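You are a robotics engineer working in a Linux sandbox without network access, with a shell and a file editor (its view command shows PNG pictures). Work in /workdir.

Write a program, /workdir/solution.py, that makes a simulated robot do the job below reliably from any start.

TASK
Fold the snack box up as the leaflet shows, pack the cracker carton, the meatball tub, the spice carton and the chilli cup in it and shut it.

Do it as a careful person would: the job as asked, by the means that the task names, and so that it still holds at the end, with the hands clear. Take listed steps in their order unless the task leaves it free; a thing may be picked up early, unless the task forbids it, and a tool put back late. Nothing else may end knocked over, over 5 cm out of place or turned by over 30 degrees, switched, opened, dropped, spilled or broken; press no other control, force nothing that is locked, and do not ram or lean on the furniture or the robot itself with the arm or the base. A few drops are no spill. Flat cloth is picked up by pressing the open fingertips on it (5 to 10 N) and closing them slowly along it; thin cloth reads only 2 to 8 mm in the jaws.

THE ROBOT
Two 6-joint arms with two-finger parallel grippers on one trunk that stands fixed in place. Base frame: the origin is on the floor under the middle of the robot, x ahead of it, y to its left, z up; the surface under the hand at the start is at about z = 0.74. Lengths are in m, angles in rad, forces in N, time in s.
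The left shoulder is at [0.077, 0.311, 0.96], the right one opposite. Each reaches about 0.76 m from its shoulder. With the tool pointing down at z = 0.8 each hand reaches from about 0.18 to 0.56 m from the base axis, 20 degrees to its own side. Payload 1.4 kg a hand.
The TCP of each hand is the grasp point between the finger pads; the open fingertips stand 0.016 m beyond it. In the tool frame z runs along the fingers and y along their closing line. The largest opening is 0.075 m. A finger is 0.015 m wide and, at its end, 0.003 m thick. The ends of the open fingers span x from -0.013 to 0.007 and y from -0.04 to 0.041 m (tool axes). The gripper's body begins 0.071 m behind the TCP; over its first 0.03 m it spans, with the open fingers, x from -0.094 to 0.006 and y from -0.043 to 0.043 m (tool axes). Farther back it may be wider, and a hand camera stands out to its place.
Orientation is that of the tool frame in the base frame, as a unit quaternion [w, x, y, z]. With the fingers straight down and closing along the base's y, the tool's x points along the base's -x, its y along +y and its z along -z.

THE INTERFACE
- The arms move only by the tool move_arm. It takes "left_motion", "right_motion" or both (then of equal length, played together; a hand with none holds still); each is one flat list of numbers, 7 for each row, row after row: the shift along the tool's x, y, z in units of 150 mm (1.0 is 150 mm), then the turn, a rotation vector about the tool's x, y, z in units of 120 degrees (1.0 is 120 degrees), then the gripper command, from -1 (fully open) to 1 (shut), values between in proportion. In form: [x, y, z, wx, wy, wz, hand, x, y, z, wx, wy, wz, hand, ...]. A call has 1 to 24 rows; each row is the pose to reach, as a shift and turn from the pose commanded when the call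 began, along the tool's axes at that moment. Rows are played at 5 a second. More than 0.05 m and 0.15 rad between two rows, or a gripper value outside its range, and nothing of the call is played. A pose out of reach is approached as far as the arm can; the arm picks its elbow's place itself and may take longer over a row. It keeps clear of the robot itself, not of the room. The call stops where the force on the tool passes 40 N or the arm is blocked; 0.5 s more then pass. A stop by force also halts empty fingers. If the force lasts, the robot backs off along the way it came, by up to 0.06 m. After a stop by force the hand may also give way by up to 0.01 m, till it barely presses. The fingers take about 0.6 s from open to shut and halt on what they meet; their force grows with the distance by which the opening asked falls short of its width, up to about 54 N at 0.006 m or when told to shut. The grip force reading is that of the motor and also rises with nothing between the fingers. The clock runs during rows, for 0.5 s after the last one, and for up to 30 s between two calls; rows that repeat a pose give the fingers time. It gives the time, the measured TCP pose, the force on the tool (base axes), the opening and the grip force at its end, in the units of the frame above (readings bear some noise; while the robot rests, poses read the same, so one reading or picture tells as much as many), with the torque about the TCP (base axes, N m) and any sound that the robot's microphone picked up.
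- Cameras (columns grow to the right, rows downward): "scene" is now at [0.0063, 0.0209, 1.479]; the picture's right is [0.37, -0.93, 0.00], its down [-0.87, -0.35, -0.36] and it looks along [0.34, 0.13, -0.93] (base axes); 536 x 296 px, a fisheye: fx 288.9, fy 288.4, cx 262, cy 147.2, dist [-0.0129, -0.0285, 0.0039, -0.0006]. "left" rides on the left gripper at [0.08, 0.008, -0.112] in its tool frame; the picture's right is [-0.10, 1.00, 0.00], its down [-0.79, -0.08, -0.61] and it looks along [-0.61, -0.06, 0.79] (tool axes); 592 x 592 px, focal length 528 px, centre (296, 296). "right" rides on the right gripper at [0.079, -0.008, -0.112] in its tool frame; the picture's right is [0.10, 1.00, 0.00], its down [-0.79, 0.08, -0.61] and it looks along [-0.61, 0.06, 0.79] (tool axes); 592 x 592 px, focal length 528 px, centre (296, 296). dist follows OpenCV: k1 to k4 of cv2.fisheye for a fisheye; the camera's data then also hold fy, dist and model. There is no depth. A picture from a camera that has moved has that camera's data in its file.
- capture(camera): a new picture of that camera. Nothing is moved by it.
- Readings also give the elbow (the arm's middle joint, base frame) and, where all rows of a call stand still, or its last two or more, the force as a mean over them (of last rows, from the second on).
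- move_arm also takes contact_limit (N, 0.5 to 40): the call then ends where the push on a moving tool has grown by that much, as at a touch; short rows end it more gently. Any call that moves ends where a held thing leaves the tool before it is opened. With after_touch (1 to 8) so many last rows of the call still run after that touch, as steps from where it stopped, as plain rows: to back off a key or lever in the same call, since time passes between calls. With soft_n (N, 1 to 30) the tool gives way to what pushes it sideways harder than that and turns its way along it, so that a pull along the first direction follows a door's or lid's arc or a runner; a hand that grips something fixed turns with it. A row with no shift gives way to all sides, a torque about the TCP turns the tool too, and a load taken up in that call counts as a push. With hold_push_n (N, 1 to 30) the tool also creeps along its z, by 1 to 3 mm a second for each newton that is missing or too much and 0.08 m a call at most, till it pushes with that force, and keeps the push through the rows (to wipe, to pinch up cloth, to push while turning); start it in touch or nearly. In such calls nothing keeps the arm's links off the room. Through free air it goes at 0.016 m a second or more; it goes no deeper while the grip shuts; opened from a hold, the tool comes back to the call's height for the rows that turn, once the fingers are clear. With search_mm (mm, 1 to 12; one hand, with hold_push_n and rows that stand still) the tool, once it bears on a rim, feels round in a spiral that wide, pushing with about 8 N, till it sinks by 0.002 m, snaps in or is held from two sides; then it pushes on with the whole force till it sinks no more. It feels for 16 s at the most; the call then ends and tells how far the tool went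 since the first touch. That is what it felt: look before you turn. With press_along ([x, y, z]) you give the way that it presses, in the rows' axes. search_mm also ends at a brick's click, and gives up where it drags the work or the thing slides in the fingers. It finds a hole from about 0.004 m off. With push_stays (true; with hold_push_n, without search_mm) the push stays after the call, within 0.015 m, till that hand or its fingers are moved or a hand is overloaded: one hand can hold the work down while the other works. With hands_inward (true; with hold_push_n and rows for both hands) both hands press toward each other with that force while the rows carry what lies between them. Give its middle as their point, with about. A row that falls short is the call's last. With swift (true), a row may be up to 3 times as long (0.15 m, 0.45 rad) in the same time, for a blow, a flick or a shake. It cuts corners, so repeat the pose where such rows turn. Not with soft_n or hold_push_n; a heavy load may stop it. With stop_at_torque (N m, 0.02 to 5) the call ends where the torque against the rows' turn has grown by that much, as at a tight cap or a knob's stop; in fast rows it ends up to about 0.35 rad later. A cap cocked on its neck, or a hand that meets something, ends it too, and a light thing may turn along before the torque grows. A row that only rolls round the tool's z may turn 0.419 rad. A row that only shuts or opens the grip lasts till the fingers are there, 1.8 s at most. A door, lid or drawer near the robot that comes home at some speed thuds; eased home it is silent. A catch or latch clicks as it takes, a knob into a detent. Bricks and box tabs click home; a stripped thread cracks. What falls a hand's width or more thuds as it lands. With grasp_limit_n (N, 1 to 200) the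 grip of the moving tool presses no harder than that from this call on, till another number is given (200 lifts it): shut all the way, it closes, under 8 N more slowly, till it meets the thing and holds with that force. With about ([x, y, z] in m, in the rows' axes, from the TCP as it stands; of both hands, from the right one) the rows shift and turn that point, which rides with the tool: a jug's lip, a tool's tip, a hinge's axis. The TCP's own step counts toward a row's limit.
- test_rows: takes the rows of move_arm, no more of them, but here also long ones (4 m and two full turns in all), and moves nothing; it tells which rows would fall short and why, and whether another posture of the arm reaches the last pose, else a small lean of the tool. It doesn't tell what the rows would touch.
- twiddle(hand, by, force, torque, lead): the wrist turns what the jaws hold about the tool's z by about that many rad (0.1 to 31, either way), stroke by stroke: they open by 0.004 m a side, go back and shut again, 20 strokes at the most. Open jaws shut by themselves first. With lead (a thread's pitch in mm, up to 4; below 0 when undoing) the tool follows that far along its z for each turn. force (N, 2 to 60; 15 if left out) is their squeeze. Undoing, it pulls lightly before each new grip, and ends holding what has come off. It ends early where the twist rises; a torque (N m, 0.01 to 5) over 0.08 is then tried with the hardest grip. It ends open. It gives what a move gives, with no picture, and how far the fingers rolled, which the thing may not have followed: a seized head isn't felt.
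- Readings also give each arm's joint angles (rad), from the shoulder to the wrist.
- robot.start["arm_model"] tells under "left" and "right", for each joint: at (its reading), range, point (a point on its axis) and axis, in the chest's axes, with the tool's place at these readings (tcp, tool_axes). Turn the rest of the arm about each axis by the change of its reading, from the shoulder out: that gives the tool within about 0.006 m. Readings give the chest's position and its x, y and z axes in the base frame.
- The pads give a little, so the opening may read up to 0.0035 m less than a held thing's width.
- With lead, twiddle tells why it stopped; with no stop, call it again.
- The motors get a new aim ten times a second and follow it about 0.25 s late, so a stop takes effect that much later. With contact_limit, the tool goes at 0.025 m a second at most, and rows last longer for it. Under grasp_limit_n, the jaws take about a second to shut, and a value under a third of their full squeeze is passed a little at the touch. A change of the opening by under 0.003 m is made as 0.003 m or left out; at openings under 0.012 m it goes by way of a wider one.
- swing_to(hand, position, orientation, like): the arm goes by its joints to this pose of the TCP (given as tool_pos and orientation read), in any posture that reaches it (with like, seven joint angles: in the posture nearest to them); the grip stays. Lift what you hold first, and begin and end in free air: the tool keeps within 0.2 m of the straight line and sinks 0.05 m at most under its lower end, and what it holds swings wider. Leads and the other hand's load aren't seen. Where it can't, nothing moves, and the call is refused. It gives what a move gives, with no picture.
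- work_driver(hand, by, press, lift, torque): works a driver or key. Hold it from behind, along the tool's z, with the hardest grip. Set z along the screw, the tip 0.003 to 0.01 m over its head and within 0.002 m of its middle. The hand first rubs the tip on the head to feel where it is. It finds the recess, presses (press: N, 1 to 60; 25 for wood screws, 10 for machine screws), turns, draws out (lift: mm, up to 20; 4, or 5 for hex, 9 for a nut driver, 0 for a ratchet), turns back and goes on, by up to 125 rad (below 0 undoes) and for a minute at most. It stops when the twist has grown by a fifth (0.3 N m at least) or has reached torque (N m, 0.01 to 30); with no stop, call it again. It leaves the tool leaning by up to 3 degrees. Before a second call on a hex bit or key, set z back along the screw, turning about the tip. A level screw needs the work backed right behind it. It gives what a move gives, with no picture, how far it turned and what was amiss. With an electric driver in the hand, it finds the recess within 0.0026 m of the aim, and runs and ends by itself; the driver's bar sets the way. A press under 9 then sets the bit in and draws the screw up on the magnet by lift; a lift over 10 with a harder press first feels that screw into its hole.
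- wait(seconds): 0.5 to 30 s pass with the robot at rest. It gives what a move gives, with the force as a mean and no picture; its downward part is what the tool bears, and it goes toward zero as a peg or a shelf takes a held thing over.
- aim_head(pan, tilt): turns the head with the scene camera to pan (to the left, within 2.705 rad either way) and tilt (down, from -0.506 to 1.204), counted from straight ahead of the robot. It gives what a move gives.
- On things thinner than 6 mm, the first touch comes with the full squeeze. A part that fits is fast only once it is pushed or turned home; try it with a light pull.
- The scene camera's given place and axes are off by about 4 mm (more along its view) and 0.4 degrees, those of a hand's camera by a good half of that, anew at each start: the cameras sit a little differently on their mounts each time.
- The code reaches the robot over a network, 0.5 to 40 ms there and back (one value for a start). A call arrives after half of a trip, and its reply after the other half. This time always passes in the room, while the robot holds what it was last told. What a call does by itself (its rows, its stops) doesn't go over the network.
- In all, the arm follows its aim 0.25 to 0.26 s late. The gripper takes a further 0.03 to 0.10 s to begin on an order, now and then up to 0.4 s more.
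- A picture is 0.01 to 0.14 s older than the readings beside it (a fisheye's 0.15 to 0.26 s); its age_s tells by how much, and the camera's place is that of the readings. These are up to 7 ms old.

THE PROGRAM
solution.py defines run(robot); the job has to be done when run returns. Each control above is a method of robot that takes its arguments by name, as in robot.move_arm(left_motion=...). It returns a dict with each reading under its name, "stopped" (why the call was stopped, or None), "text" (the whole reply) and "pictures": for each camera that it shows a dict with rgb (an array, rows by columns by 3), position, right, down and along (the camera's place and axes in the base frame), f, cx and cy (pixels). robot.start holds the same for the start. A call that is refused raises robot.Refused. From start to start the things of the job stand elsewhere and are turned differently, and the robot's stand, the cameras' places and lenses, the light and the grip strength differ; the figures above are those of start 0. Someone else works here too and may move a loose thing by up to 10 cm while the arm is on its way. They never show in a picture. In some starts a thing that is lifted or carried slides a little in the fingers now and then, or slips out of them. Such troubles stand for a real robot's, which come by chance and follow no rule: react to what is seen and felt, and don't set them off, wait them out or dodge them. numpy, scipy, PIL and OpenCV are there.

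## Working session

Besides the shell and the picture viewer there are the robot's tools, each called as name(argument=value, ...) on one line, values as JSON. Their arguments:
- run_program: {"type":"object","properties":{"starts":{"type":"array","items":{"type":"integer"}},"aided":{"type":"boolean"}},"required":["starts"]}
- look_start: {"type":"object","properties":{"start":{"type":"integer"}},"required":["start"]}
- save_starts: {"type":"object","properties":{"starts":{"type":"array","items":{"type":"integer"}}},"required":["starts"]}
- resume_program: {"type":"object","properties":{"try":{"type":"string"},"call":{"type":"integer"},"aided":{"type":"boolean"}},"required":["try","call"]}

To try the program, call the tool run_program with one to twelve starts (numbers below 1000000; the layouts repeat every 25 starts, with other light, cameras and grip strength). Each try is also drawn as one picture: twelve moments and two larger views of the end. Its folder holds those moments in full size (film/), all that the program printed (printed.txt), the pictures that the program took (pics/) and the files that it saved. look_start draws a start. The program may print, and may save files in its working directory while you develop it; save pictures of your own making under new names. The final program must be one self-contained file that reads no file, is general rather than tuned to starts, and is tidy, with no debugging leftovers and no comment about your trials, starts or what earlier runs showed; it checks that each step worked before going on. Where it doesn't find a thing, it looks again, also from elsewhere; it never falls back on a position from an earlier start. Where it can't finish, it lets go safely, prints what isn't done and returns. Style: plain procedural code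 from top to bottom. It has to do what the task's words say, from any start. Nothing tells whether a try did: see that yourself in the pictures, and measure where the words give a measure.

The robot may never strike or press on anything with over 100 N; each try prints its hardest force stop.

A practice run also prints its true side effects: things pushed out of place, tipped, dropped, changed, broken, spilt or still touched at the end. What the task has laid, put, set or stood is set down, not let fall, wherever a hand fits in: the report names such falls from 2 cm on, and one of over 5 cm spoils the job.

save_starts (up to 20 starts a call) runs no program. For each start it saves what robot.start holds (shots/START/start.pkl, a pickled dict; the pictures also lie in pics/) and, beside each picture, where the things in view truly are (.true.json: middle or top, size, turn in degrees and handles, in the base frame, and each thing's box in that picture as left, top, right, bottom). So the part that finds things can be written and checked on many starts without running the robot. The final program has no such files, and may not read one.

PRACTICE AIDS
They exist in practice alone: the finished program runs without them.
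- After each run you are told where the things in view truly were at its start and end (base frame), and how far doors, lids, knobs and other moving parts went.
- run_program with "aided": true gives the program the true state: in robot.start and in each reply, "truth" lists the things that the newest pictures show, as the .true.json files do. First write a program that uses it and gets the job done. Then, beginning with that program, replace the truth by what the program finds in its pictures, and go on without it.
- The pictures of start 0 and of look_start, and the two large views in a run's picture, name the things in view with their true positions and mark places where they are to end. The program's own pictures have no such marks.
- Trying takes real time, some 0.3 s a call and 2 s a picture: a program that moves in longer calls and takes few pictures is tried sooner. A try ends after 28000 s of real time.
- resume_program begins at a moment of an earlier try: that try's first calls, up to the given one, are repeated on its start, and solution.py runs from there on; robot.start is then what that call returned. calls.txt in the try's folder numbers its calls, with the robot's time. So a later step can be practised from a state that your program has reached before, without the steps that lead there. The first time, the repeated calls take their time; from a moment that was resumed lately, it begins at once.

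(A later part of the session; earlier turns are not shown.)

```bash
cd /workdir; wc -l src/*; cat src/k_job.py
```

```text
   388 src/a_arm.py
   130 src/b_box.py
   111 src/c_route.py
   273 src/d_see.py
   232 src/e_look.py
    72 src/f_survey.py
   198 src/g_hold.py
   255 src/h_fold.py
   403 src/i_pack.py
   102 src/j_shut.py
   196 src/k_job.py
  2360 total


# ------------------------------------------------------------------ the job

# For each stage of the work: between which places (x, y, yaw) the box is to stand, and how far it then reaches toward the board.
STATIONS = {"near side": ((385, -255, -5), (410, -215, 5), 225), "far side": ((360, -255, -5), (400, -215, 5), 225),
            "roll": ((355, -215, -5), (390, -185, 5), 118), "back": ((355, -235, -5), (390, -195, 5), 105),
            "far wing": ((363, -215, -23), (387, -185, -13), 105), "near wing": ((413, -205, -8), (437, -175, 2), 105),
            "packing": ((360, -175, -3), (385, -145, 10), 97), "shutting": ((345, -205, -8), (415, -130, 14), 85)}


def station(stage):
    """The limits of the box's place at a stage of the work: in the hands' reach, on the table, clear of board and leaflet."""
    low, high = np.array(STATIONS[stage][:2], float)
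    high[1] = min(high[1], S["board"][:, 1].min() - STATIONS[stage][2])
    low[1] = min(low[1], high[1] - 25)
    if stage == "near side":
        low[0] = max(low[0], S["edge"] + 162)
        high[0] = low[0] + 28
    high[0] = np.clip(S["things"]["leaflet"][:, 0].min() - 160, low[0] + 16, high[0])
    return low, high


def free_hands():
    """Let go with both hands, last with the one that holds the box down."""
    for hand in sorted(HANDS, key=lambda hand: -S["aim"][hand]["force"][2]):
        try:
            let_go(hand)
        except Trouble as trouble:
            print("While letting go:", trouble)


def attempt(panels, step, *arguments):
    """Do a step that moves the box or these panels, free the hands if it goes wrong, and see what came of it."""
    before = dict(S["angles"])
    try:
        step(*arguments)
    except Trouble as trouble:
        print("Trying again:", trouble)
        free_hands()
    look([name for name in CREASES if name in panels or abs(S["angles"][name] - before[name]) > 10], before)


def bring_to(stage):
    """Move the box till it stands where this stage wants it; each try allows for what the last one missed."""
    low, high = station(stage)
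    target = middle = (low + high) / 2
    for tries in range(7):
        leeway = max(4 * (stage == S["stage"]), tries) * vec(3, 3, 1)
        if (S["box"] > low - leeway).all() and (S["box"] < high + leeway).all():
            S["stage"] = stage
            return
        attempt([], shift_box, target)
        miss = target - S["box"]
        target = middle + 0.7 * miss * (abs(miss) < (25, 25, 8)).all()
    raise Trouble("the box could not be moved to where it can be worked on")


def fold(panel, least, stage, step, *arguments):
    """Repeat a step till the panel stands at the least angle."""
    for _ in range(4):
        if S["angles"][panel] < least:
            if stage:
                bring_to(stage)
            attempt([panel], step, *arguments)
    if S["angles"][panel] < least:
        raise Trouble("the " + panel + " does not stay folded")


def learn_hands(count):
    """Calibrate both hands on the flat blank, and once more if the blank was moved meanwhile."""
    for _ in range(4):
        find_box([S["angles"]])
        was, errors = S["box"], {camera: known.copy() for camera, known in S["errors"].items()}
        try:
            for hand in HANDS:
                calibrate(hand, count)
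                park()
            find_box([S["angles"]])
            if (abs(S["box"] - was) < (2.5, 2.5, 1)).all():
                S["calibrated"] = True
                return
        except Trouble as trouble:
            print("Trying again:", trouble)
        S["errors"] = errors
    raise Trouble("the hands' cameras could not be calibrated")


def get_ready():
    survey()
    learn_hands(6)
    bring_to("near side")
    learn_hands(11)


def fold_wings(least):
    for end in ENDS:
        fold(end + " wing", 42, end + " wing", turn_wing, end)
        fold(end + " wing", least, end + " wing", flatten_wing, end)


def fold_sides(slack=0):
    for end in ("near", "far"):
        fold(end + " side", 13, end + " side", lift_side, end)
        fold(end + " side", 70 - slack, end + " side", raise_side, end)
    for end in ENDS:
        fold(end + " front ear", 68 - slack, "far side", turn_front_ear, end)


def fold_up():
    """The leaflet's steps, in its order, up to the open box."""
    fold_sides()
    for _ in range(8):
        if not is_rolled():
            fold_sides(15)
        if S["angles"]["front wall"] < 30:
            bring_to("far side")
            attempt(["front wall"], raise_front_wall)
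        elif not (is_rolled() and S["seated"]):
            bring_to("roll")
            attempt(ROLLED, reseat_tabs if is_rolled() else roll_front_wall)
    if not is_rolled():
        raise Trouble("the front wall does not stay rolled")
    S["angles"].update({end + panel: 90 for end in ENDS for panel in (" side", " front ear")})
    for end in ENDS:
        fold(end + " back ear", 60, "back", turn_back_ear, end)
        fold(end + " back ear", 84, "back", flatten_back_ear, end)
    fold("back wall", 15, "back", raise_back_wall)
    fold("lid", 28, "back", raise_lid)
    fold_wings(87)
    fold("flap", 45, "near wing", turn_flap)


def pack(name):
    """Bring a good into the box, unless it is seen there already; one that may have fallen in is set down anew."""
    troubled = False
    for tries in range(9):
        try:
            if troubled or not locate(name):
                if not seek(name):
                    break
                if not locate(name):
                    continue
            if is_packed(name) and (tries > 4 or not troubled):
                return
            if tries < 8:
                transfer(name)
            troubled = False
        except Trouble as trouble:
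            print("Trying again:", trouble)
            troubled = True
            free_hands()
            look()
            bring_to("packing")
    raise Trouble("the " + name + " is not seen in the box")


def pack_goods():
    """Pack the goods one by one, then see that they all still stand as they should."""
    bring_to("packing")
    find_goods()
    for name in [*GOODS, *GOODS]:
        pack(name)
    park()


def shut_box():
    """Shut the lid, bring a box that juts out wholly onto the table, and see that the lid is down and stays so."""
    for _ in range(5):
        if S["angles"]["back wall"] < 65:
            fold_wings(84)
            bring_to("shutting")
        fold("flap", 40, None, turn_flap)
        S["home"] = False
        attempt(SHUT, press_lid if is_shut() else shut_lid)
        for _ in range(2):
            if S["home"] and is_shut() and S["box"][0] < S["edge"] + 105:
                attempt(SHUT, push_onto_table)
        if S["home"] and is_shut() and lid_covers_goods():
            return
    raise Trouble("the lid does not stay shut")


def run(robot):
    """Do the job stage by stage; where that can't be done, let go and tell what is left."""
    to_do = {"finding the box": get_ready, "folding it up": fold_up, "packing the goods": pack_goods, "shutting it": shut_box}
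    try:
        begin(robot)
        for stage in list(to_do):
            to_do[stage]()
            del to_do[stage]
        print("The box is folded, packed and shut.")
        park()
    except Exception as trouble:
        free_hands()
        print("Stopped because", trouble, "- not done:", ", ".join(to_do) or "parking the arms")
```

```bash
cd /workdir; cat src/g_hold.py; cat src/h_fold.py
```

```text
# ------------------------------------------------------------------ holding and shifting the box

OUTER, INNER = 1, -1


def box_in_place():
    """Whether the head still sees the box's edges, both those along and those across, where it saw them last."""
    view, (nudge, shown) = snap("scene"), S["seen"]
    view["nudge"] = nudge
    match_card(view, 6)
    along_x = abs(np.einsum("nij,nj->ni", placed_panels()[0][RIM_PANEL], np.cross(RIM_OUT, Z)) @ heading(S["box"][2])) > 0.7
    counts = (support([view], shown & way, False) for way in (along_x, ~along_x))
    return all(found > 0.55 * expected - 4 for found, expected in counts)


def arrive(hand, goal):
    """Come through free air to an aim by the box, and see that the box is still where it was."""
    if abs(read_width(hand) - goal["width"]) > 4:
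        set_jaws(hand, goal["width"])
    swing(hand, goal, rest=2)
    if not box_in_place():
        raise Trouble("the box is not where it was")


def press(hand, spot, axes, down, inward=0.0):
    """Come down on a spot of the box lightly with the fingertips, then bear on it, down and away from the front."""
    goal, force = at(spot, axes), rot(Z, S["box"][2]) @ vec(0, -inward, -down)
    arrive(hand, moved(goal, 45 * Z))
    move(hand, [moved(goal, 15 * Z)])
    move(hand, [moved(goal, -3 * Z), moved(goal, -3 * Z, force=force)], step=5)
    move(hand, [dict(goal, tip=read_tip(hand), force=force)])
    if np.linalg.norm(read_tip(hand) - goal["tip"]) > 20:
        raise Trouble("the " + hand + " hand slipped off the box")


def ease(hand, goal):
    """Zero where an aim leaves the arm enough room to its limits and the trunk, else less."""
    return min(0, spare(hand, goal) - 0.15, (trunk_room(hand, joints_for(hand, goal), goal["width"]) - 20) / 200)


def reaching(spot, toward, by, roll=0):
    """The left tool's axes for a spot of the box, leant by so much, or otherwise where its reach or the trunk needs it."""
    leans = [lean(toward, angle, roll) for angle in (*range(by, 50, 3), *range(by, -21, -3))]
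    return max(leans, key=lambda axes: ease("left", at(spot, axes)))


def hold_front():
    """The left hand holds the box down by its flat front wall."""
    press("left", (0, 95, 2), reaching((0, 95, 2), 115, 32), 14)


def hold_wall_top():
    """The left hand holds the box down by the top of its rolled front wall."""
    press("left", (0, 75.5, 53), tilted(-12, 35), 12, 2.5)


def hold_under_lid():
    """The same with the hand laid back, out of the lid's way."""
    press("left", (10, 74, 53), tilted(-12, 50), 16, 2.5)


def hold_wall():
    """The left hand grips the rolled front wall and bears down on it."""
    goal = at((5, 78, 28), tilted(-28, 0), 35)
    arrive("left", moved(goal, 60 * Z))
    move("left", [goal, dict(goal, width=15)])
    move("left", [dict(goal, width=9, squeeze=9)], rest=3, grasp_limit_n=25)
    move("left", [dict(goal, width=9, squeeze=9, force=-8 * Z)])


def let_go(hand):
    """Take the load off a hand where it stands, open what it grips and draw it back."""
    goal, width = S["aim"][hand], read_width(hand)
    here = aim(read_tip(hand), goal["axes"], width)
    if goal["force"].any():
        move(hand, [dict(here, width=goal["width"], squeeze=goal["squeeze"])], step=15)
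    if goal["squeeze"] or (width > 1 and S["reply"][hand + "_grasp_force"] > 3):
        here = dict(here, width=min(OPEN, width + 20))
        move(hand, [here], rest=2)
    move(hand, [moved(backed(here, 3), 3 * Z), moved(backed(here, 25), 25 * Z)], step=15)


def with_box(place):
    """The way along which the right hand goes with the box to a new place; the box is then taken to be there."""
    first, goal, way = S["box"], S["aim"]["right"], []
    held = dict(goal, tip=to_box(goal["tip"]), axes=rot(Z, -first[2]) @ goal["axes"])
    for S["box"] in np.linspace(first, place, 3 + int(np.linalg.norm((place - first) * [1, 1, 4]) / 10)):
        way.append(at(**held))
    return {"right": way}


def hooked(ear, tip, tilt, width, which, down=0.0, squeeze=0):
    """An aim for the outer or inner fingertip at a back ear. ear: its end of the box and which way round the hand is."""
    s, flip = ear
    return at(tip, lean(0, -s * tilt, 90 - 90 * flip), width, s * flip * which, (0, 0, -down), squeeze)


def beside_ear(ear, out, z, down=0):
    return hooked(ear, (ear[0] * out, -104, z), -4, 66, OUTER, down)


def catch_ear(ear, hold=None):
    """One fingertip feels for the flat back ear's outer edge, the other slides into the slit beside it. Tells where that is."""
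    s, finger = ear[0], ear[0] * ear[1]
    arrive("right", beside_ear(ear, 145, 60))
    if hold:
        hold()
    move("right", [beside_ear(ear, 145, 22)], rest=2, grasp_limit_n=7.5)
    move("right", [beside_ear(ear, 145, 1), beside_ear(ear, 145, 0, 3)], step=4)
    floor, feeling = to_box(read_tip("right", finger))[2], rot(Z, S["box"][2]) @ vec(-s * (2 if hold else 1), 0, -2)
    work({"right": [dict(beside_ear(ear, 138, floor), force=feeling)]}, firm=3, close=3)
    outer = vec(*to_box(read_tip("right", finger))[:2], floor)
    closing = zip(np.r_[np.arange(66, 42, -2.5), 43.5, 43.5, 43.5], [-3.5, -2.7, -1.9, -1, 0] + [1] * 8, [2, 5, 9] + [12] * 10)
    play({"right": [hooked(ear, outer, -4, 66, OUTER, 3, 66)]
          + [hooked(ear, outer + [-s * width, 0, 2], tilt, width, INNER, down, width) for width, tilt, down in closing]})
    inner = vec(*to_box(read_tip("right", finger))[:2], floor) - 43 * s * X
    for _ in range(4):
        if read_width("right") > 41:
            move("right", [hooked(ear, inner, 1, 43, INNER, 6, 43)], step=4, rest=2, grasp_limit_n=22)
        if read_width("right") < 43.5:
            break
    if not 41 < read_width("right") < 44:
        raise Trouble("the fingertips did not catch the back ear")
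    inner = vec(*to_box(read_tip("right", -finger))[:2], floor + 1)
    move("right", [hooked(ear, inner, 6, 43, INNER, 12, 43)], turn=3)
    return inner


def slide(ear, place):
    """Draw the blank over the table by a flat back ear."""
    move("right", [hooked(ear, catch_ear(ear) + 2 * Z, 6, 43, INNER, 0, 43)], rest=1)
    play(with_box(place))
    inner = to_box(read_tip("right", -ear[0] * ear[1]))
    move("right", [hooked(ear, inner, 6, 55, INNER)], rest=2)
    move("right", [backed(S["aim"]["right"], 50)], step=10)


def side_grip(end, y=0, leaning=0, height=25):
    s = ENDS[end]
    return end + " side", (s * (90.5 + height), y), 90 + s * (90 + leaning), -s


def take(grip, force, room=45, opening=30, hold=None):
    """Pinch a panel with the right hand; first the left one takes hold of the box, if it is to."""
    arrive("right", backed(pinching(grip, width=opening), room))
    if hold:
        hold()
    move("right", [pinching(grip, width=opening)], step=20)
    for _ in range(3):
        move("right", [pinching(grip)], rest=3, grasp_limit_n=force)
        if read_width("right") < 4:
            return
    raise Trouble("the jaws did not close on the " + grip[0])


def carry(grip, place):
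    """Move the box by an upright side."""
    take(grip, 30)
    play(with_box(place))
    let_go("right")


def handles():
    """The ways to move the box: the step, what it takes hold of, the aims at which it does so and lets go, and its drawback."""
    for end, s in ENDS.items():
        side = S["angles"][end + " side"]
        if side > 60:
            for leaning in (0, 30, -30):
                grip = side_grip(end, 10, leaning, 30)
                yield carry, grip, pinching(grip, width=30), pinching(grip, width=22), abs(leaning) / 300
        elif side < 10 and S["angles"][end + " back ear"] < 10:
            for ear in ((s, 1), (s, -1)):
                yield slide, ear, beside_ear(ear, 145, 0), hooked(ear, (95 * s, -104, 3), 6, 43, INNER), 0.02


def shift_box(place):
    """Move the box to this place by what is the easiest to reach; if need be, a slide stops short of the leaflet."""
    first, options = S["box"], []

    def comfort(goal):
        card, (middles, radii) = card_points(), arm_balls("right", joints_for("right", goal), goal["width"], true=True)
        things = KDTree(np.vstack([*S["things"].values(), card[card[:, 2] > TABLE + 60]]))
        return min(ease("right", goal), ((things.query(middles)[0] - radii).min() - 25) / 100)

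    taking = [min(comfort(goal), (step is slide) * (goal["tip"][0] - S["edge"] - 15) / 100) for step, _, goal, _, _ in handles()]
    for short in (0, 10, 20, 30):
        S["box"] = place - short * X
        options += [(min(at_first, comfort(goal)) - drawback - short / 200, step, handle, S["box"])
                    for (step, handle, _, goal, drawback), at_first in zip(handles(), taking) if step is slide or not short]
    S["box"] = first
    if not options:
        raise Trouble("there is nothing to move the box by")
    _, step, handle, place = max(options, key=lambda option: option[0] - S["missed"].count(option[2]) / 25)
    S["missed"].append(handle)
    step(handle, place)
    S["missed"] = []


# ------------------------------------------------------------------ folding


def lift_side(end):
    """Catch the back ear between the fingertips and tip it up; its side comes along."""
    ear = ENDS[end], 1
    inner = catch_ear(ear, hold_front)
    for tilt, down in ((12, 8), (25, 2), (40, 2), (48, 2)):
        move("right", [hooked(ear, inner + tilt / 12 * Z, tilt, 43, INNER, down, 43)], turn=4)
    inner, up = to_box(read_tip("right", -ENDS[end])), -lean(0, -ENDS[end] * 48)[:, 2]
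    move("right", [hooked(ear, inner + Z, 48, 43, INNER, 0, 43)], rest=1)
    move("right", [hooked(ear, inner + out * up + rise * Z, tilt, width, INNER)
                   for out, rise, tilt, width in ((2, 0, 48, 48), (10, 0, 45, 50), (20, 8, 36, 50), (20, 45, 10, 50))], step=10)
    S["angles"][end + " side"] = 20
    let_go("left")


def raise_side(end):
    """Sweep the lifted side up by its edge, turn it far inward in the jaws and press its crease."""
    s, name, y = ENDS[end], end + " side", -40
    now, aslant = S["angles"][name], 82
    deep = min(19, 49 * np.sin(np.radians(now)) - 2)

    def behind_edge(angle, width, push=0.0, under=None):
        axes = lean(0, s * np.interp(angle, (35, 66), (under or scooping, 90 - aslant)))
        tip = on_panel(name, (s * 140.4, y, 0), {name: angle}) + deep * axes[:, 2]
        return at(tip, axes, width, s, push * vec(-s, 0, 0.15), 5 * (width == 2))

    def on_face(angle, tool, width=2, push=(0, 0)):
        tip = on_panel(name, (s * (140.4 - deep), y, 0), {name: angle})
        return at(tip, lean(0, s * (90 - tool)), width, s, push[0] * rot(Y, s * push[1]) @ -Z, 5 * (width == 2))

    scooping = max((26, 20, 14, 8), key=lambda under: ease("right", moved(behind_edge(now, 45, under=under), 9 * s * X)))
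    arrive("right", moved(behind_edge(now, 45), (9 * s, 0, 55)))
    hold_front()
    move("right", [moved(behind_edge(now, 45), (9 * s, 0, 12))], grasp_limit_n=50)
    move("right", [moved(behind_edge(now, 45), 8 * s * X), behind_edge(now, 45, 1.5)], step=4)
    sweep = [behind_edge(*values) for values in np.linspace((now, 45, 2.2), (max(now, 66), 22, 3), 12)]
    closing = [behind_edge(aslant, width, 2.5) for width in (15, 8, 2, 2, 2, 2, 2)]
    play(braced("right", sweep + closing))
    if not 0.8 < read_width("right") < 4:
        raise Trouble("the jaws did not catch the " + name)
    move("right", [on_face(angle, angle, push=(2, 0)) for angle in np.linspace(aslant, 130, 7)])
    pressing = steps(S["aim"]["right"], [on_face(130, 130, 2, (7, 30)), on_face(132, 132, 27, (10, 30)),
                                         on_face(135, 105, 30, (11, 27)), on_face(140, 80, 30, (14, 20)),
                                         on_face(152, 76, 30, (22, 15))], 10, 5.5)
    play(braced("right", pressing + pressing[-1:] * 3))
    play(braced("right", steps(pressing[-1], [on_face(135, 80, 30, (5, 25)), on_face(115, 85, 30), on_face(85, 90, 35)], 8, 5.5)))
    S["angles"][name] = 85
    move("right", [moved(S["aim"]["right"], 40 * Z)])
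    let_go("left")


def crease(grip, peak, hold, giving=None):
    """Pinch a panel, turn it about its crease up to the peak and ease it back; other panels give by so many degrees."""
    name, now, rest = grip[0], dict(S["angles"]), 0.55 * peak - 3

    def turned(angle, width=2):
        share = np.clip((angle - 60) / (peak - 60), 0, 1)
        return pinching(grip, {name: angle, **{other: now[other] + share * by for other, by in (giving or {}).items()}}, width)

    take(grip, 40, opening=35, hold=hold)
    move("right", [turned(angle) for angle in np.r_[np.linspace(now[name], peak, 16), np.linspace(peak, rest, 8)]], turn=8)
    S["angles"][name] = rest
    move("right", [turned(rest, 25)], rest=1)
    move("right", [backed(turned(rest, 25), 40)], step=20)
    let_go("left")


def flatten(name, spot, along, slant, flip, away, hold):
    """Set the jaws across the V of a panel and its parent and shut them, so that the crease keeps a right angle.

    spot lies on the crease; the fingers point along it, slanted toward the V's opening, and come from the direction away.
    """
    parent, hinge, out, outline = PANELS[name]
    out, length, now = vec(*out, 0), max((vec(*outline) - hinge) @ out), S["angles"][name]
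    turn, shift = panel_frames(S["angles"])[parent]

    def astride(angle, extra=0, force=0, back=0):
        gape = np.radians(180 - angle)
        low, high = -31 * out, (length if length < 45 else 31) * (Z * np.sin(gape) - out * np.cos(gape))
        split = max(np.arctan2((high - low) @ out, (high - low) @ Z), gape / 4)
        closing, opening = out * np.sin(split) + Z * np.cos(split), Z * np.sin(split) - out * np.cos(split)
        deep = max(low @ opening, high @ opening) + 5
        first, last = -deep * np.tan(split) - 1.2, min(length, deep / np.cos(gape - split)) * np.sin(gape - split) + 1.2
        tip = vec(*spot, CARD / 2) + (deep - 6) * opening + (first + last) / 2 * closing + back * away
        axes = facing(along * np.cos(np.radians(slant)) + opening * np.sin(np.radians(slant)), flip * np.cross(along, opening))
        return at(turn @ tip + shift, turn @ axes, min(OPEN, last - first + extra), 0, -force * turn @ out)

    arrive("right", astride(now, 20, back=55))
    hold()
    move("right", [astride(now, 12)], step=15, grasp_limit_n=45)
    if np.linalg.norm(read_tip("right") - astride(now)["tip"]) > 13:
        raise Trouble("the jaws do not get across the " + name)
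    shutting = [astride(angle, force=1.8) for angle in np.arange(now, 174, 6)]
    play({"right": shutting + [dict(astride(174, force=1), squeeze=8)] * 3})
    play({"right": [astride(angle) for angle in (160, 145, 130, 115, 100)] + [astride(88, 15)] * 2})
    S["angles"][name] = 92
    move("right", [astride(88, 15, back=55)])
    let_go("left")


def turn_front_ear(end):
    s, side = ENDS[end], end + " side"
    spot = (-70 * s, 170, 2)
    press("left", spot, reaching(spot, 112, 34, -90) if s > 0 else reaching(spot, 90, 34), 12)
    crease((end + " front ear", (s * 122, 123), 90 + 90 * s, -1), 152, None, {side: max(0, 88 - S["angles"][side])})


def raise_front_wall():
    """The right hand tips the box, the left fingers slip under the inner wall's edge and push the front wall up."""
    grip = side_grip("far", -50, -22)
    take(grip, 40)
    held, pivot, tipping = S["aim"]["right"], from_box([0, -324, 0]), rot(rot(Z, S["box"][2]) @ X, 5)
    move("right", [dict(held, tip=pivot + tipping @ (held["tip"] - pivot) + 6 * Z, axes=tipping @ held["axes"])], step=10)
    set_jaws("left", 0)
    swing("left", at((0, 212, 60), tilted(-30, 42)))
    move("left", [at((0, 205, 20), tilted(-30, 42))], step=10)
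    move("left", [at((0, 166, 12), tilted(-30, 42))], step=5)
    for goal in steps(S["aim"]["right"], [held], 8, 5):
        move("right", [goal])
        if read_push("right")[2] < -3.5 or read_width("right") < 1:
            raise Trouble("the box has slipped in the jaws")
    move("right", [pinching(grip, {"far side": 84}, force=-14 * Z)], step=10)

    def on_arc(angle, radius, by, inward):
        out, up = rot(X, angle) @ Y, rot(X, angle) @ Z
        return at(BASE_Y * Y + radius * out, tilted(-30, by), force=2 * up - inward * out)

    arc = ((8, 88, 42, 0.8), (26, 84, 42, 0.8), (47, 78, 40, 0.6), (65, 75, 36, 0.3), (80, 74, 33, 0), (98, 75, 30, 0))
    play(braced("left", steps(S["aim"]["left"], [on_arc(*values) for values in arc], 7, 5.5)))
    shove("left", [on_arc(*arc[-1])], 4)
    move("left", [dict(on_arc(angle, 75, by, 0), force=0 * Z) for angle, by in ((80, 33), (60, 42), (45, 42))], step=10)
    move("left", [at((0, 175, 65), tilted(-30, 42))])
    S["angles"].update({"front wall": 48, **curled(15)})
    let_go("right")


def roll_front_wall():
    """Stand the front wall up and roll the inner wall down into the box; rocking it lets the ears slide in behind it."""
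    grip, now = side_grip("far", -50, -22), S["angles"]

    def rolling(wall, curl, off=0):
        slope = wall + curl
        folds = {"front wall": wall, "wall top": min(90, 0.85 * curl), "inner wall": curl - min(90, 0.85 * curl)}
        tip, inside = (on_panel("inner wall", (0, 174, z - off), folds) for z in (-1, 0))
        by, width, force = (np.interp(slope, (60, 105, 118, 135, 150, 165, 180, 195), values) for values in (
            (42, 28, 28, 22, 16, 10, 5, 0), (0, 0, 5, 25, 45, 55, 55, 50), (1, 2, 3, 3, 5, 5, 6, 4)))
        return at(tip, tilted(-30, by), width, -1, (off == 0) * force * (inside - tip))

    wall, curl = now["front wall"], min(105, now["wall top"] + now["inner wall"])
    take(grip, 40)
    move("right", [pinching(grip, {"far side": 84}, force=-14 * Z)], step=10)
    arrive("left", rolling(wall, curl, 40))
    move("left", [rolling(wall, curl, 5)], step=10)
    shove("left", [rolling(angle, curl) for angle in np.linspace(wall, 90, 6)], 5)
    move("right", [pinching(grip, {"far side": 89}, force=-16 * Z)], step=10)
    for angle in np.linspace(curl, 88, 6)[1:]:
        shove("left", [rolling(90, angle)], 9)
    for angle, force in ((80, 1.5), (92, 3), (100, 4)) * (4 if curl < 40 else 7):
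        play(braced("left", [dict(rolling(90, angle), force=force * unit(rolling(90, angle)["force"]))] * 2))
    shove("left", [rolling(90, 105)], 9)
    S["angles"].update(ROLLED)
    for z, width, force in ((36, 44, 5), (28, 39, 4), (18, 35, 4), (7, 31, 1)):
        shove("left", [at((0, 83 - width, z), tilted(-30, 0), width, -1, -force * Z)], 12, close=3)
    seat_tabs()


def reseat_tabs():
    take(side_grip("far", -50, -22), 40)
    move("right", [dict(S["aim"]["right"], force=-16 * Z)])
    arrive("left", at((0, 78, 80), tilted(-30, 0), 30))
    move("left", [at((0, 78, 8), tilted(-30, 0), 30)], step=15)
    seat_tabs()


def seat_tabs():
    """Shut the jaws on the rolled wall, draw its inner half down and press on its top till both tabs click into their slots."""
    axes, heard = tilted(-30, 0), S["clicks"]
    for _ in range(4):
        if read_width("left") > 11:
            move("left", [at((0, 82, 7), axes, 9, 1, -Z, 9)], rest=5, grasp_limit_n=50)
    if read_width("left") > 11:
        raise Trouble("the inner wall does not lie against the front wall")
    for width, squeeze in ((9, 9), (13, 0), (17, 0)):
        play(braced("left", [at((0, 73, 10), axes, width, -1, (0, 5, -5), squeeze)] * 2))
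    play(braced("left", steps(S["aim"]["left"], [at((0, 66, 10), axes, 24, -1)], 3, 5)))
    move("left", [at((0, 78, 75), axes, 24)])
    set_jaws("left", 0)
    goal = at((0, 75, 53), tilted(-20, 10))
    move("left", [moved(goal, 15 * Z)])
    for force in (8, 14, 22):
        if force == 8 or S["clicks"] < heard + 2:
            move("left", [goal, dict(goal, force=-force * Z)][force > 8:], step=5, rest=2)
    S["seated"] = S["clicks"] >= heard + 2
    let_go("left")
    let_go("right")


def turn_back_ear(end):
    s = ENDS[end]
    crease((end + " back ear", (s * 122, -121), 90 + 90 * s, 1), 150, hold_wall_top)


def flatten_back_ear(end):
    s = ENDS[end]
    flatten(end + " back ear", (s * 120.5, -EAR_Y), -s * X, 0, s, vec(s, -0.27, -0.35), hold_wall_top)


def raise_back_wall():
    """Pitch the box up about its back crease; the table holds the back wall down."""
    take(side_grip("far", -45, 37, 27), 55, room=60, opening=25)
    held, pivot, axis = S["aim"]["right"], from_box([0, -BASE_Y, 1]), rot(Z, S["box"][2]) @ X

    def pitched(angle, down):
        turn = rot(axis, angle)
        return dict(held, tip=pivot + turn @ (held["tip"] - pivot), axes=turn @ held["axes"], force=-down * Z)

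    move("right", [pitched(angle, min(5, angle / 12)) for angle in np.r_[6:91:6, 83:54:-7]])
    move("right", [pitched(angle, 0) for angle in np.linspace(50, 0, 8)])
    S["angles"].update({"back wall": 27, "lid": 4})
    let_go("right")


def raise_lid():
    """Pinch the flap, stand the lid upright and push down along it, which creases it at the back wall."""
    grip, wall, lid = ("flap", (0, -308), 34, 1), S["angles"]["back wall"], S["angles"]["lid"]

    def standing(wall_angle, slope, force=(0, 0, 0), width=2):
        return pinching(grip, {"back wall": wall_angle, "lid": slope - wall_angle}, width, force)

    take(grip, 40, room=55, opening=50, hold=hold_wall_top)
    move("right", [standing(*angles) for angles in np.linspace((wall, wall + lid), (50, 90), 9)[1:]])
    move("right", [standing(angle, slope, -down * Z) for angle, slope, down in (
        (30, 90, 1), (15, 90, 3), (5, 90, 4), (5, 102, 4), (5, 90, 3), (15, 90, 1), (40, 90, 0), (27, 80, 0))])
    S["angles"].update({"back wall": 23, "lid": 43})
    move("right", [standing(27, 80, width=30)], rest=1)
    move("right", [backed(standing(27, 80, width=30), 45)], step=20)
    let_go("left")


def turn_wing(end):
    s = ENDS[end]
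    crease((end + " wing", (s * 116, -248), 90 if s > 0 else 62, 1), 112, hold_wall)


def flatten_wing(end):
    s = ENDS[end]
    flatten(end + " wing", (s * WING_X, -240), Y, 25 * (s < 0), s, unit(s * X - Z), hold_wall)


def turn_flap():
    crease(("flap", (0, -308), 54, 1), 118, hold_under_lid, {"lid": -10, "back wall": -13})
```

```bash
cd /workdir; ls runs | tail -30; cat runs/137_start122/printed.txt; cat runs/137_start118/printed.txt; wc -l runs/137_start122/calls.txt runs/137_start118/calls.txt; ls runs/137_start122; nproc; uptime
```

```text
135_start100
135_start101
135_start102
135_start103
135_start104
135_start105
135_start106
135_start107
135_start108
135_start109
135_start110
135_start99
136_start111
136_start130
136_start133
136_start135
136_start143
136_start146
137_start112
137_start113
137_start114
137_start115
137_start116
137_start117
137_start118
137_start119
137_start120
137_start121
137_start122
137_start123
Stopped because the near wing does not stay folded - not done: folding it up, packing the goods, shutting it
Trying again: the jaws did not catch the near side
Trying again: the jaws did not catch the near side
Trying again: the right arm stopped: stopped in row 7 (right hand): the arm was blocked (hand on something outside); the commanded pose is now the measured one
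Trying again: the right arm stopped: stopped in row 3 (right hand): the force on the tool passed its limit at 40 N (the readings are from after the stop); the commanded pose is now the measured one
Trying again: the right arm stopped: stopped in row 7 (right hand): the arm was blocked (hand on something outside); the commanded pose is now the measured one
Trying again: the right arm stopped: stopped in row 3 (right hand): the arm was blocked (hand on something outside); the commanded pose is now the measured one
Trying again: the right arm stopped: stopped in row 7 (right hand): the arm was blocked (hand on something outside); the commanded pose is now the measured one
Trying again: the right arm stopped: stopped in row 3 (right hand): the force on the tool passed its limit at 40 N (the readings are from after the stop); the commanded pose is now the measured one
Trying again: the right arm stopped: stopped in row 7 (right hand): the arm was blocked (hand on something outside); the commanded pose is now the measured one
Stopped because the box could not be moved to where it can be worked on - not done: folding it up, packing the goods, shutting it
  870 runs/137_start122/calls.txt
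  330 runs/137_start118/calls.txt
 1200 total
calls.txt
film.png
printed.txt
solution.py
2
 13:00:13 up 17 min,  0 users,  load average: 0.00, 0.16, 0.23
```

```bash
cd /workdir; cat src/a_arm.py | sed -n 1,388p
```

```text
"""Fold the snack box as its leaflet shows, pack the four goods in it and shut it.

Lengths are in mm, angles in degrees (joint angles in rad), forces in N.
The box frame has its origin under the middle of the box's base, y toward the front wall and z up.
"""
import re

import cv2
import numpy as np
from scipy.ndimage import binary_fill_holes
from scipy.spatial import KDTree
from scipy.spatial.transform import Rotation

HANDS = ("left", "right")
OTHER = {"left": "right", "right": "left"}

# All that is known so far, filled in as the job goes on:
#   robot, reply, clicks        the robot, its last readings and how many clicks it has heard
#   aim, sent, sense, lag       for each arm: where it is to be, its command, which way each joint last went and its drag
#   errors, mount, lens         for each camera: how far it and its arm are off, its seat on the hand and its lens
#   box, angles, seen           the box's place (x, y, yaw), its creases' angles and the edges that the head saw of it
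#   edge, board, things, goods  the table's edge, the board's outline, points to keep clear of and the goods' places
#   missed                      the handles by which the box has just failed to be moved
#   calibrated, looks, stage, seated, home   how far the work has got
S = {}


class Trouble(Exception):
    """A step that could not be done."""


# ------------------------------------------------------------------ frames

X, Y, Z = np.eye(3)


def vec(*values):
    return np.array(values, float)


def unit(v):
    return v / np.maximum(np.linalg.norm(v, axis=-1, keepdims=True), 1e-9)


def spin(rotvec):
    return cv2.Rodrigues(np.array(rotvec, float))[0]


def unspin(matrix):
    return Rotation.from_matrix(matrix).as_rotvec()


def rot(axis, degrees):
    return spin(np.radians(degrees) * np.asarray(axis, float))


def heading(degrees):
    return vec(np.cos(np.radians(degrees)), np.sin(np.radians(degrees)), 0)


def bearing(v):
    return np.degrees(np.arctan2(v[1], v[0]))


def wrap(degrees, period=360):
    return (degrees + period / 2) % period - period / 2


# ------------------------------------------------------------------ arm model

SIDE = {"left": 1, "right": -1}
JOINT_LOW = vec(-2.57, -1.52, 0.35, -1.52, 0.05, -2.04)
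JOINT_HIGH = vec(3.0, 2.04, 3.04, 1.52, 3.09, 2.04)
JOINT_POINTS = vec([60, 0, -40.9], [80, 0, 0], [80, 0, 264], [325, 0, 324], [399, 0, 324], [434.4, 0, 324])
LINK_MASS = vec(0, 1.47, 0.98, 0.47, 0.40, 0.6)
LINK_MIDDLE = vec([60, 0, 0], [80, 0, 130], [200, 0, 320], [380, 0, 375], [400, 0, 324], [480, 0, 315])
STIFFNESS = vec(80, 80, 80, 10, 10, 10)  # N m per rad
USUAL_LAG = np.radians([0.2, 0.65, 0.45, 0.45, 0.45, 0.4])  # by which friction holds a joint back
MOST_SHIFT = 84  # with its command much farther off than this, the arm counts as blocked
DOWN = np.diag([-1.0, 1, -1])
FINGER_END = 16  # beyond the TCP
OPEN = 75


def shoulder(hand):
    return vec(60, 300 * SIDE[hand], 960)


def links(hand, q):
    """Joint points, joint axes, link frames, TCP and tool axes at these joint angles."""
    s = SIDE[hand]
    turn, shift = np.eye(3), vec(0, 300 * s, 960)
    points, axes, frames = [], [], []
    for point, axis, angle in zip(JOINT_POINTS, (-s * Z, Y, Y, Y, s * Z, -s * X), q - vec(0, 0, 1, 0, 1, 0) * np.pi / 2):
        points.append(turn @ point + shift)
        axes.append(turn @ axis)
        turn = turn @ spin(axis * angle)
        shift = points[-1] - turn @ point
        frames.append((turn, shift))
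    return np.array(points), np.array(axes), frames, turn @ vec(565.4, 0, 280) + shift, turn @ rot(Y, 90)


def joints_at(hand, tcp, axes):
    """Joint angles for a tool pose; the elbow comes out straight where the pose is too far away."""
    s = SIDE[hand]
    wrist = tcp - axes @ vec(44, 0, 166.4) - shoulder(hand)
    yaw = np.arctan2(wrist[1], wrist[0])
    local = spin(-yaw * Z) @ axes
    sway = np.arcsin(np.clip(local[1, 2], -1, 1))
    pitch = (np.arctan2(-local[2, 2], local[0, 2]) + np.pi / 2) % (2 * np.pi) - np.pi / 2
    out, up = np.hypot(*wrist[:2]) - 20 - 74 * np.cos(pitch), wrist[2] + 74 * np.sin(pitch)
    far, upper, fore = np.hypot(out, up), 264, np.hypot(245, 60)
    elbow = np.pi - np.arccos(np.clip((upper**2 + fore**2 - far**2) / (2 * upper * fore), -1, 1)) + np.arctan2(60, 245)
    lift = np.arctan2(out, up) - np.arccos(np.clip((upper**2 + far**2 - fore**2) / (2 * upper * far), -1, 1))
    rest = (spin(pitch * Y) @ spin(sway * Z)).T @ local
    roll = np.arctan2(rest[2, 1], rest[1, 1])
    return vec(-s * yaw, lift, elbow, pitch - lift - elbow + np.pi / 2, np.pi / 2 + s * sway, -s * roll)


def weight_torques(hand, q):
    points, axes, frames, _, _ = links(hand, q)
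    middles = np.array([turn @ middle + shift for (turn, shift), middle in zip(frames, LINK_MIDDLE)])
    return vec(*[axes[j] @ np.cross(LINK_MASS[j:] @ (middles[j:] - points[j]), -0.00981 * Z) for j in range(6)])


def true_pose(hand, q, errors=None):
    """Where the tool truly is. errors: joint offsets, joint flex, the base's shift and turn."""
    e = S["errors"][hand] if errors is None else errors
    tcp, axes = links(hand, q + e[0:6] + e[6:12] * weight_torques(hand, q))[3:]
    tilt = spin(e[15:18])
    return shoulder(hand) + tilt @ (tcp - shoulder(hand)) + e[12:15], tilt @ axes


def true_joints(hand, tcp, axes):
    """The joint readings at which the tool truly has this pose."""
    e = S["errors"][hand]
    back = spin(-e[15:18])
    q = joints_at(hand, shoulder(hand) + back @ (tcp - e[12:15] - shoulder(hand)), back @ axes) - e[0:6]
    return q - e[6:12] * weight_torques(hand, q)


# ------------------------------------------------------------------ moving
#
# An aim tells where a fingertip is to be: the middle between the fingertips (finger 0), or the
# inner edge of the one on the tool's +y or -y side (finger 1 or -1), and with what force it pushes.
# The jaws are told to shut by squeeze beyond the width that they are expected to have.


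def aim(tip, axes, width=0, finger=0, force=(0, 0, 0), squeeze=0):
    return {"tip": vec(*tip), "axes": axes, "width": width, "finger": finger, "force": vec(*force), "squeeze": squeeze}


def tip_offset(width, finger):
    return vec(0, finger * width / 2, FINGER_END)


def tcp_of(goal):
    return goal["tip"] - goal["axes"] @ tip_offset(goal["width"], goal["finger"])


def joints_for(hand, goal):
    return true_joints(hand, tcp_of(goal), goal["axes"])


def spare(hand, goal):
    """How far (rad) the arm stays from its limits at this aim."""
    q = joints_for(hand, goal)
    return min((q - JOINT_LOW).min(), (JOINT_HIGH - q).min(), (q[2] - JOINT_LOW[2]) / 2)


def read_pose(hand):
    w, *xyz = S["reply"][hand + "_orientation"]
    return 1000 * vec(*S["reply"][hand + "_tool_pos"]), Rotation.from_quat([*xyz, w]).as_matrix()


def read_joints(hand):
    return joints_at(hand, *read_pose(hand))


def read_width(hand):
    return 1000 * S["reply"][hand + "_gripper_width"]


def read_tip(hand, finger=0):
    tcp, axes = true_pose(hand, read_joints(hand))
    return tcp + axes @ tip_offset(read_width(hand), finger)


def leverage(hand, q, width, finger):
    """Joint torques per newton at the fingertip."""
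    points, axes, _, tcp, tool = links(hand, q)
    return np.cross(axes, tcp + tool @ tip_offset(width, finger) - points) / 1000


def read_push(hand, finger=0):
    """The force that the fingertip exerts, from how far the soft joints trail their command."""
    q, trust = read_joints(hand), vec(1, 0.7, 1, 8, 8, 8)
    torques = STIFFNESS * (joints_at(hand, *S["sent"][hand]) - S["sense"][hand] * S["lag"][hand] - q)
    return np.linalg.lstsq(leverage(hand, q, read_width(hand), finger) * trust[:, None], torques * trust, rcond=None)[0]


def call(name, **arguments):
    """Use one of the robot's controls and keep its readings."""
    try:
        reply = getattr(S["robot"], name)(**arguments)
    except S["robot"].Refused as refusal:
        raise Trouble(name + " was refused: " + str(refusal)) from refusal
    if "left_tool_pos" in reply:
        S["reply"] = reply
        S["clicks"] += "".join(re.findall(r"heard:.*", reply["text"])).count("click")
    return reply


def adopt(hand, width):
    """Make the pose at which the arm stands its command."""
    S["sent"][hand], S["sense"][hand] = read_pose(hand), np.zeros(6)
    tcp, axes = true_pose(hand, read_joints(hand))
    S["aim"][hand] = aim(tcp + FINGER_END * axes[:, 2], axes, width)
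    try:
        call("swing_to", hand=hand, position=S["reply"][hand + "_tool_pos"], orientation=S["reply"][hand + "_orientation"])
    except Trouble:
        pass


def steps(start, goals, step, turn):
    """The aims from start through the goals, at most step and turn apart."""
    way = []
    for goal in goals:
        first = tcp_of(start) + start["axes"] @ tip_offset(start["width"], goal["finger"])
        about = unspin(start["axes"].T @ goal["axes"])
        far = max(np.linalg.norm(goal["tip"] - first), np.linalg.norm(tcp_of(goal) - tcp_of(start)))
        pushed = np.linalg.norm(goal["force"] - start["force"])
        count = int(np.ceil(max(far / step, np.degrees(np.linalg.norm(about)) / turn, pushed / 5, 0.01) - 1e-3))
        for t in np.arange(1, count + 1) / count:
            way.append(aim(first + t * (goal["tip"] - first), start["axes"] @ spin(t * about),
                           start["width"] + t * (goal["width"] - start["width"]), goal["finger"],
                           start["force"] + t * (goal["force"] - start["force"]), goal["squeeze"]))
        start = goal
    return way


def nearest_joints(hand, goal):
    """Joint angles for an aim; where the wrist is at its end, the fingertip keeps its place and the tool its lean less."""
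    q = joints_for(hand, goal)
    while ((q < JOINT_LOW) | (q > JOINT_HIGH))[3:].any():
        q[3:] += np.clip(np.clip(q, JOINT_LOW + 1e-3, JOINT_HIGH - 1e-3) - q, -0.03, 0.03)[3:]
        tcp, axes = true_pose(hand, q)
        miss = goal["tip"] - tcp - axes @ tip_offset(goal["width"], goal["finger"])
        q[:3] += np.linalg.lstsq(1000 * leverage(hand, q, goal["width"], goal["finger"])[:3].T, miss, rcond=0.1)[0]
    return q


def commands(hand, way):
    """Tool poses to command along the way, led on by what friction and the wanted force take from the joints."""
    poses, before = [], read_joints(hand)
    most = MOST_SHIFT - np.clip(np.linalg.norm(true_pose(hand, before)[0] - tcp_of(S["aim"][hand])) - 5, 0, 30)
    for goal in way:
        q = nearest_joints(hand, goal)
        S["sense"][hand] = np.clip(S["sense"][hand] + (q - before) / vec(1, 1, 1, 2, 2, 2) / 0.0006, -1, 1)
        load = leverage(hand, q, goal["width"], goal["finger"]) @ goal["force"] / STIFFNESS
        load /= max(1, np.linalg.norm(links(hand, q + load)[3] - links(hand, q)[3]) / most)
        while abs(load).max() > 0.005 and trunk_room(hand, q + load, goal["width"]) < 12:
            load *= 0.9
        poses.append(links(hand, np.clip(q + S["sense"][hand] * S["lag"][hand] + load, JOINT_LOW, JOINT_HIGH))[3:])
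        before = q
    return poses


def play(ways, persist=3, **options):
    """Take one or both hands along ways of equal length; up to persist times they go on after a slip in the jaws."""
    poses = {hand: [S["sent"][hand]] + commands(hand, way) for hand, way in ways.items()}
    rows, places = [], []
    for i in range(len(next(iter(ways.values())))):
        legs = {hand: (p[i + 1][0] - p[i][0], unspin(p[i][1].T @ p[i + 1][1])) for hand, p in poses.items()}
        count = 1 + int(max(max(np.linalg.norm(shift) / 48, np.linalg.norm(about) / 0.145) for shift, about in legs.values()))
        for t in np.arange(1, count + 1) / count:
            places.append(i)
            rows.append({hand: (poses[hand][i][0] + t * shift, poses[hand][i][1] @ spin(t * about), ways[hand][i])
                         for hand, (shift, about) in legs.items()})
    for first in range(0, len(rows), 24):
        motions = {hand + "_motion": [] for hand in ways}
        for row in rows[first:first + 24]:
            for hand, (tcp, axes, goal) in row.items():
                origin, frame = S["sent"][hand]
                grip = np.clip(1 - 2 * (goal["width"] - goal["squeeze"]) / OPEN, -1, 1)
                shift, turn = (tcp - origin) @ frame / 150, np.degrees(unspin(frame.T @ axes)) / 120
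                motions[hand + "_motion"] += vec(*shift, *turn, grip).tolist()
        reply = call("move_arm", **motions, **options)
        stopped = reply["stopped"] or ("out of reach" if "out of reach" in reply["text"] else None)
        if stopped:
            where = re.search(r"stopped in row (\d+)", reply["text"])
            last = first + (int(where[1]) if where else len(rows[first:first + 24])) - 1
            recover({hand: goal for hand, (_, _, goal) in rows[min(last, len(rows) - 1)].items()})
            if persist and "left the tool" in reply["text"]:
                return play({hand: way[places[min(last, len(rows) - 1)]:] for hand, way in ways.items()}, persist - 1, **options)
            raise Trouble("the " + " or ".join(ways) + " arm stopped: " + stopped)
        for hand, (tcp, axes, goal) in row.items():
            S["sent"][hand], S["aim"][hand] = (tcp, axes), goal


def recover(reached):
    """A stop takes the load off both hands; the one that had no part in it bears on again."""
    bearing_on = {hand: [goal] for hand, goal in S["aim"].items() if hand not in reached and goal["force"].any()}
    for hand in HANDS:
        goal = reached.get(hand, S["aim"][hand])
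        adopt(hand, goal["width"] - goal["squeeze"])
    if bearing_on:
        play(bearing_on)


def move(hand, goals, step=25, turn=5.5, rest=0, **options):
    way = steps(S["aim"][hand], goals, step, turn)
    play({hand: way + way[-1:] * rest}, **options)


def set_jaws(hand, width):
    move(hand, [dict(S["aim"][hand], width=width, squeeze=0)], rest=2)


def backed(goal, by, **changes):
    """The aim drawn back along the fingers."""
    return dict(goal, tip=goal["tip"] - by * goal["axes"][:, 2], **changes)


def across(v, goal):
    """What is left of v beside the direction in which the aim pushes."""
    return v - unit(goal["force"]) * (v @ unit(goal["force"]))


def work(ways, firm=6, close=2):
    """Take the soft arms along their ways against what they meet, step by step.

    Each hand pushes as its aim says and, across that, with up to firm more to keep to its way.
    """
    for left in range(len(next(iter(ways.values()))), 0, -1):
        goals = {hand: way[-left] for hand, way in ways.items()}
        for _ in range(4):
            extra = {hand: across(read_push(hand, goal["finger"]), goal) for hand, goal in goals.items()}
            play({hand: [dict(goal, force=goal["force"] + unit(extra[hand]) * min(firm, np.linalg.norm(extra[hand])))]
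                  for hand, goal in goals.items()})
            miss = max(np.linalg.norm(across(read_tip(hand, goal["finger"]) - goal["tip"], goal)) for hand, goal in goals.items())
            if miss < (close if left == 1 else 6):
                break
        S["aim"].update(goals)
        if miss > 14:
            raise Trouble("something is in the " + " or ".join(ways) + " hand's way")


def braced(hand, way):
    """Ways for both hands; the other one stays where it holds the box and takes up half of this one's level push."""
    holding = S["aim"][OTHER[hand]]
    own = holding.get("own force", holding["force"])
    return {hand: way, OTHER[hand]: [{**holding, "own force": own, "force": own - goal["force"] * [0.5, 0.5, 0]} for goal in way]}


def shove(hand, goals, most, close=4):
    """Push along each aim's force, harder and harder till the fingertip gets there."""
    need = np.linalg.norm(goals[0]["force"])
    for goal in goals:
        along = unit(goal["force"])
        for _ in range(4):
            play(braced(hand, [dict(goal, force=need * along)]))
            miss = (goal["tip"] - read_tip(hand, goal["finger"])) @ along
            need = np.clip(need + 0.2 * miss, 0.01, most)
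            if miss < close:
                break
        if miss > 14:
            raise Trouble("what the " + hand + " hand pushes does not give way")


def lean(toward, by, roll=0):
    """Tool axes with the gripper's body leant toward a bearing; at roll 0 the +y finger is on that side."""
    return rot(Z, toward) @ rot(Y, by) @ rot(Z, roll - 90) @ DOWN


def begin(robot):
    """Note how the cameras sit on the hands and take the arms over as they stand."""
    S.update(robot=robot, reply=robot.start, clicks=0, sent={}, aim={}, mount={}, lens={}, things={}, goods={}, missed=[])
    S.update(calibrated=False, looks=0, stage=None, seated=False, home=False)
    S["errors"] = {"left": USUAL_ERRORS.copy(), "right": USUAL_ERRORS.copy(), "scene": np.zeros(24)}
    for hand in HANDS:
        (place, axes), (tcp, tool) = picture_pose(robot.start["pictures"][hand]), read_pose(hand)
        S["mount"][hand] = (place - tcp) @ tool, tool.T @ axes
        S["lens"][hand] = {key: robot.start["pictures"][hand][key] for key in ("f", "cx", "cy")}
    S["lag"] = {hand: USUAL_LAG.copy() for hand in HANDS}
    S["sense"] = {hand: np.zeros(6) for hand in HANDS}
    for hand in HANDS:
        adopt(hand, OPEN)
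```

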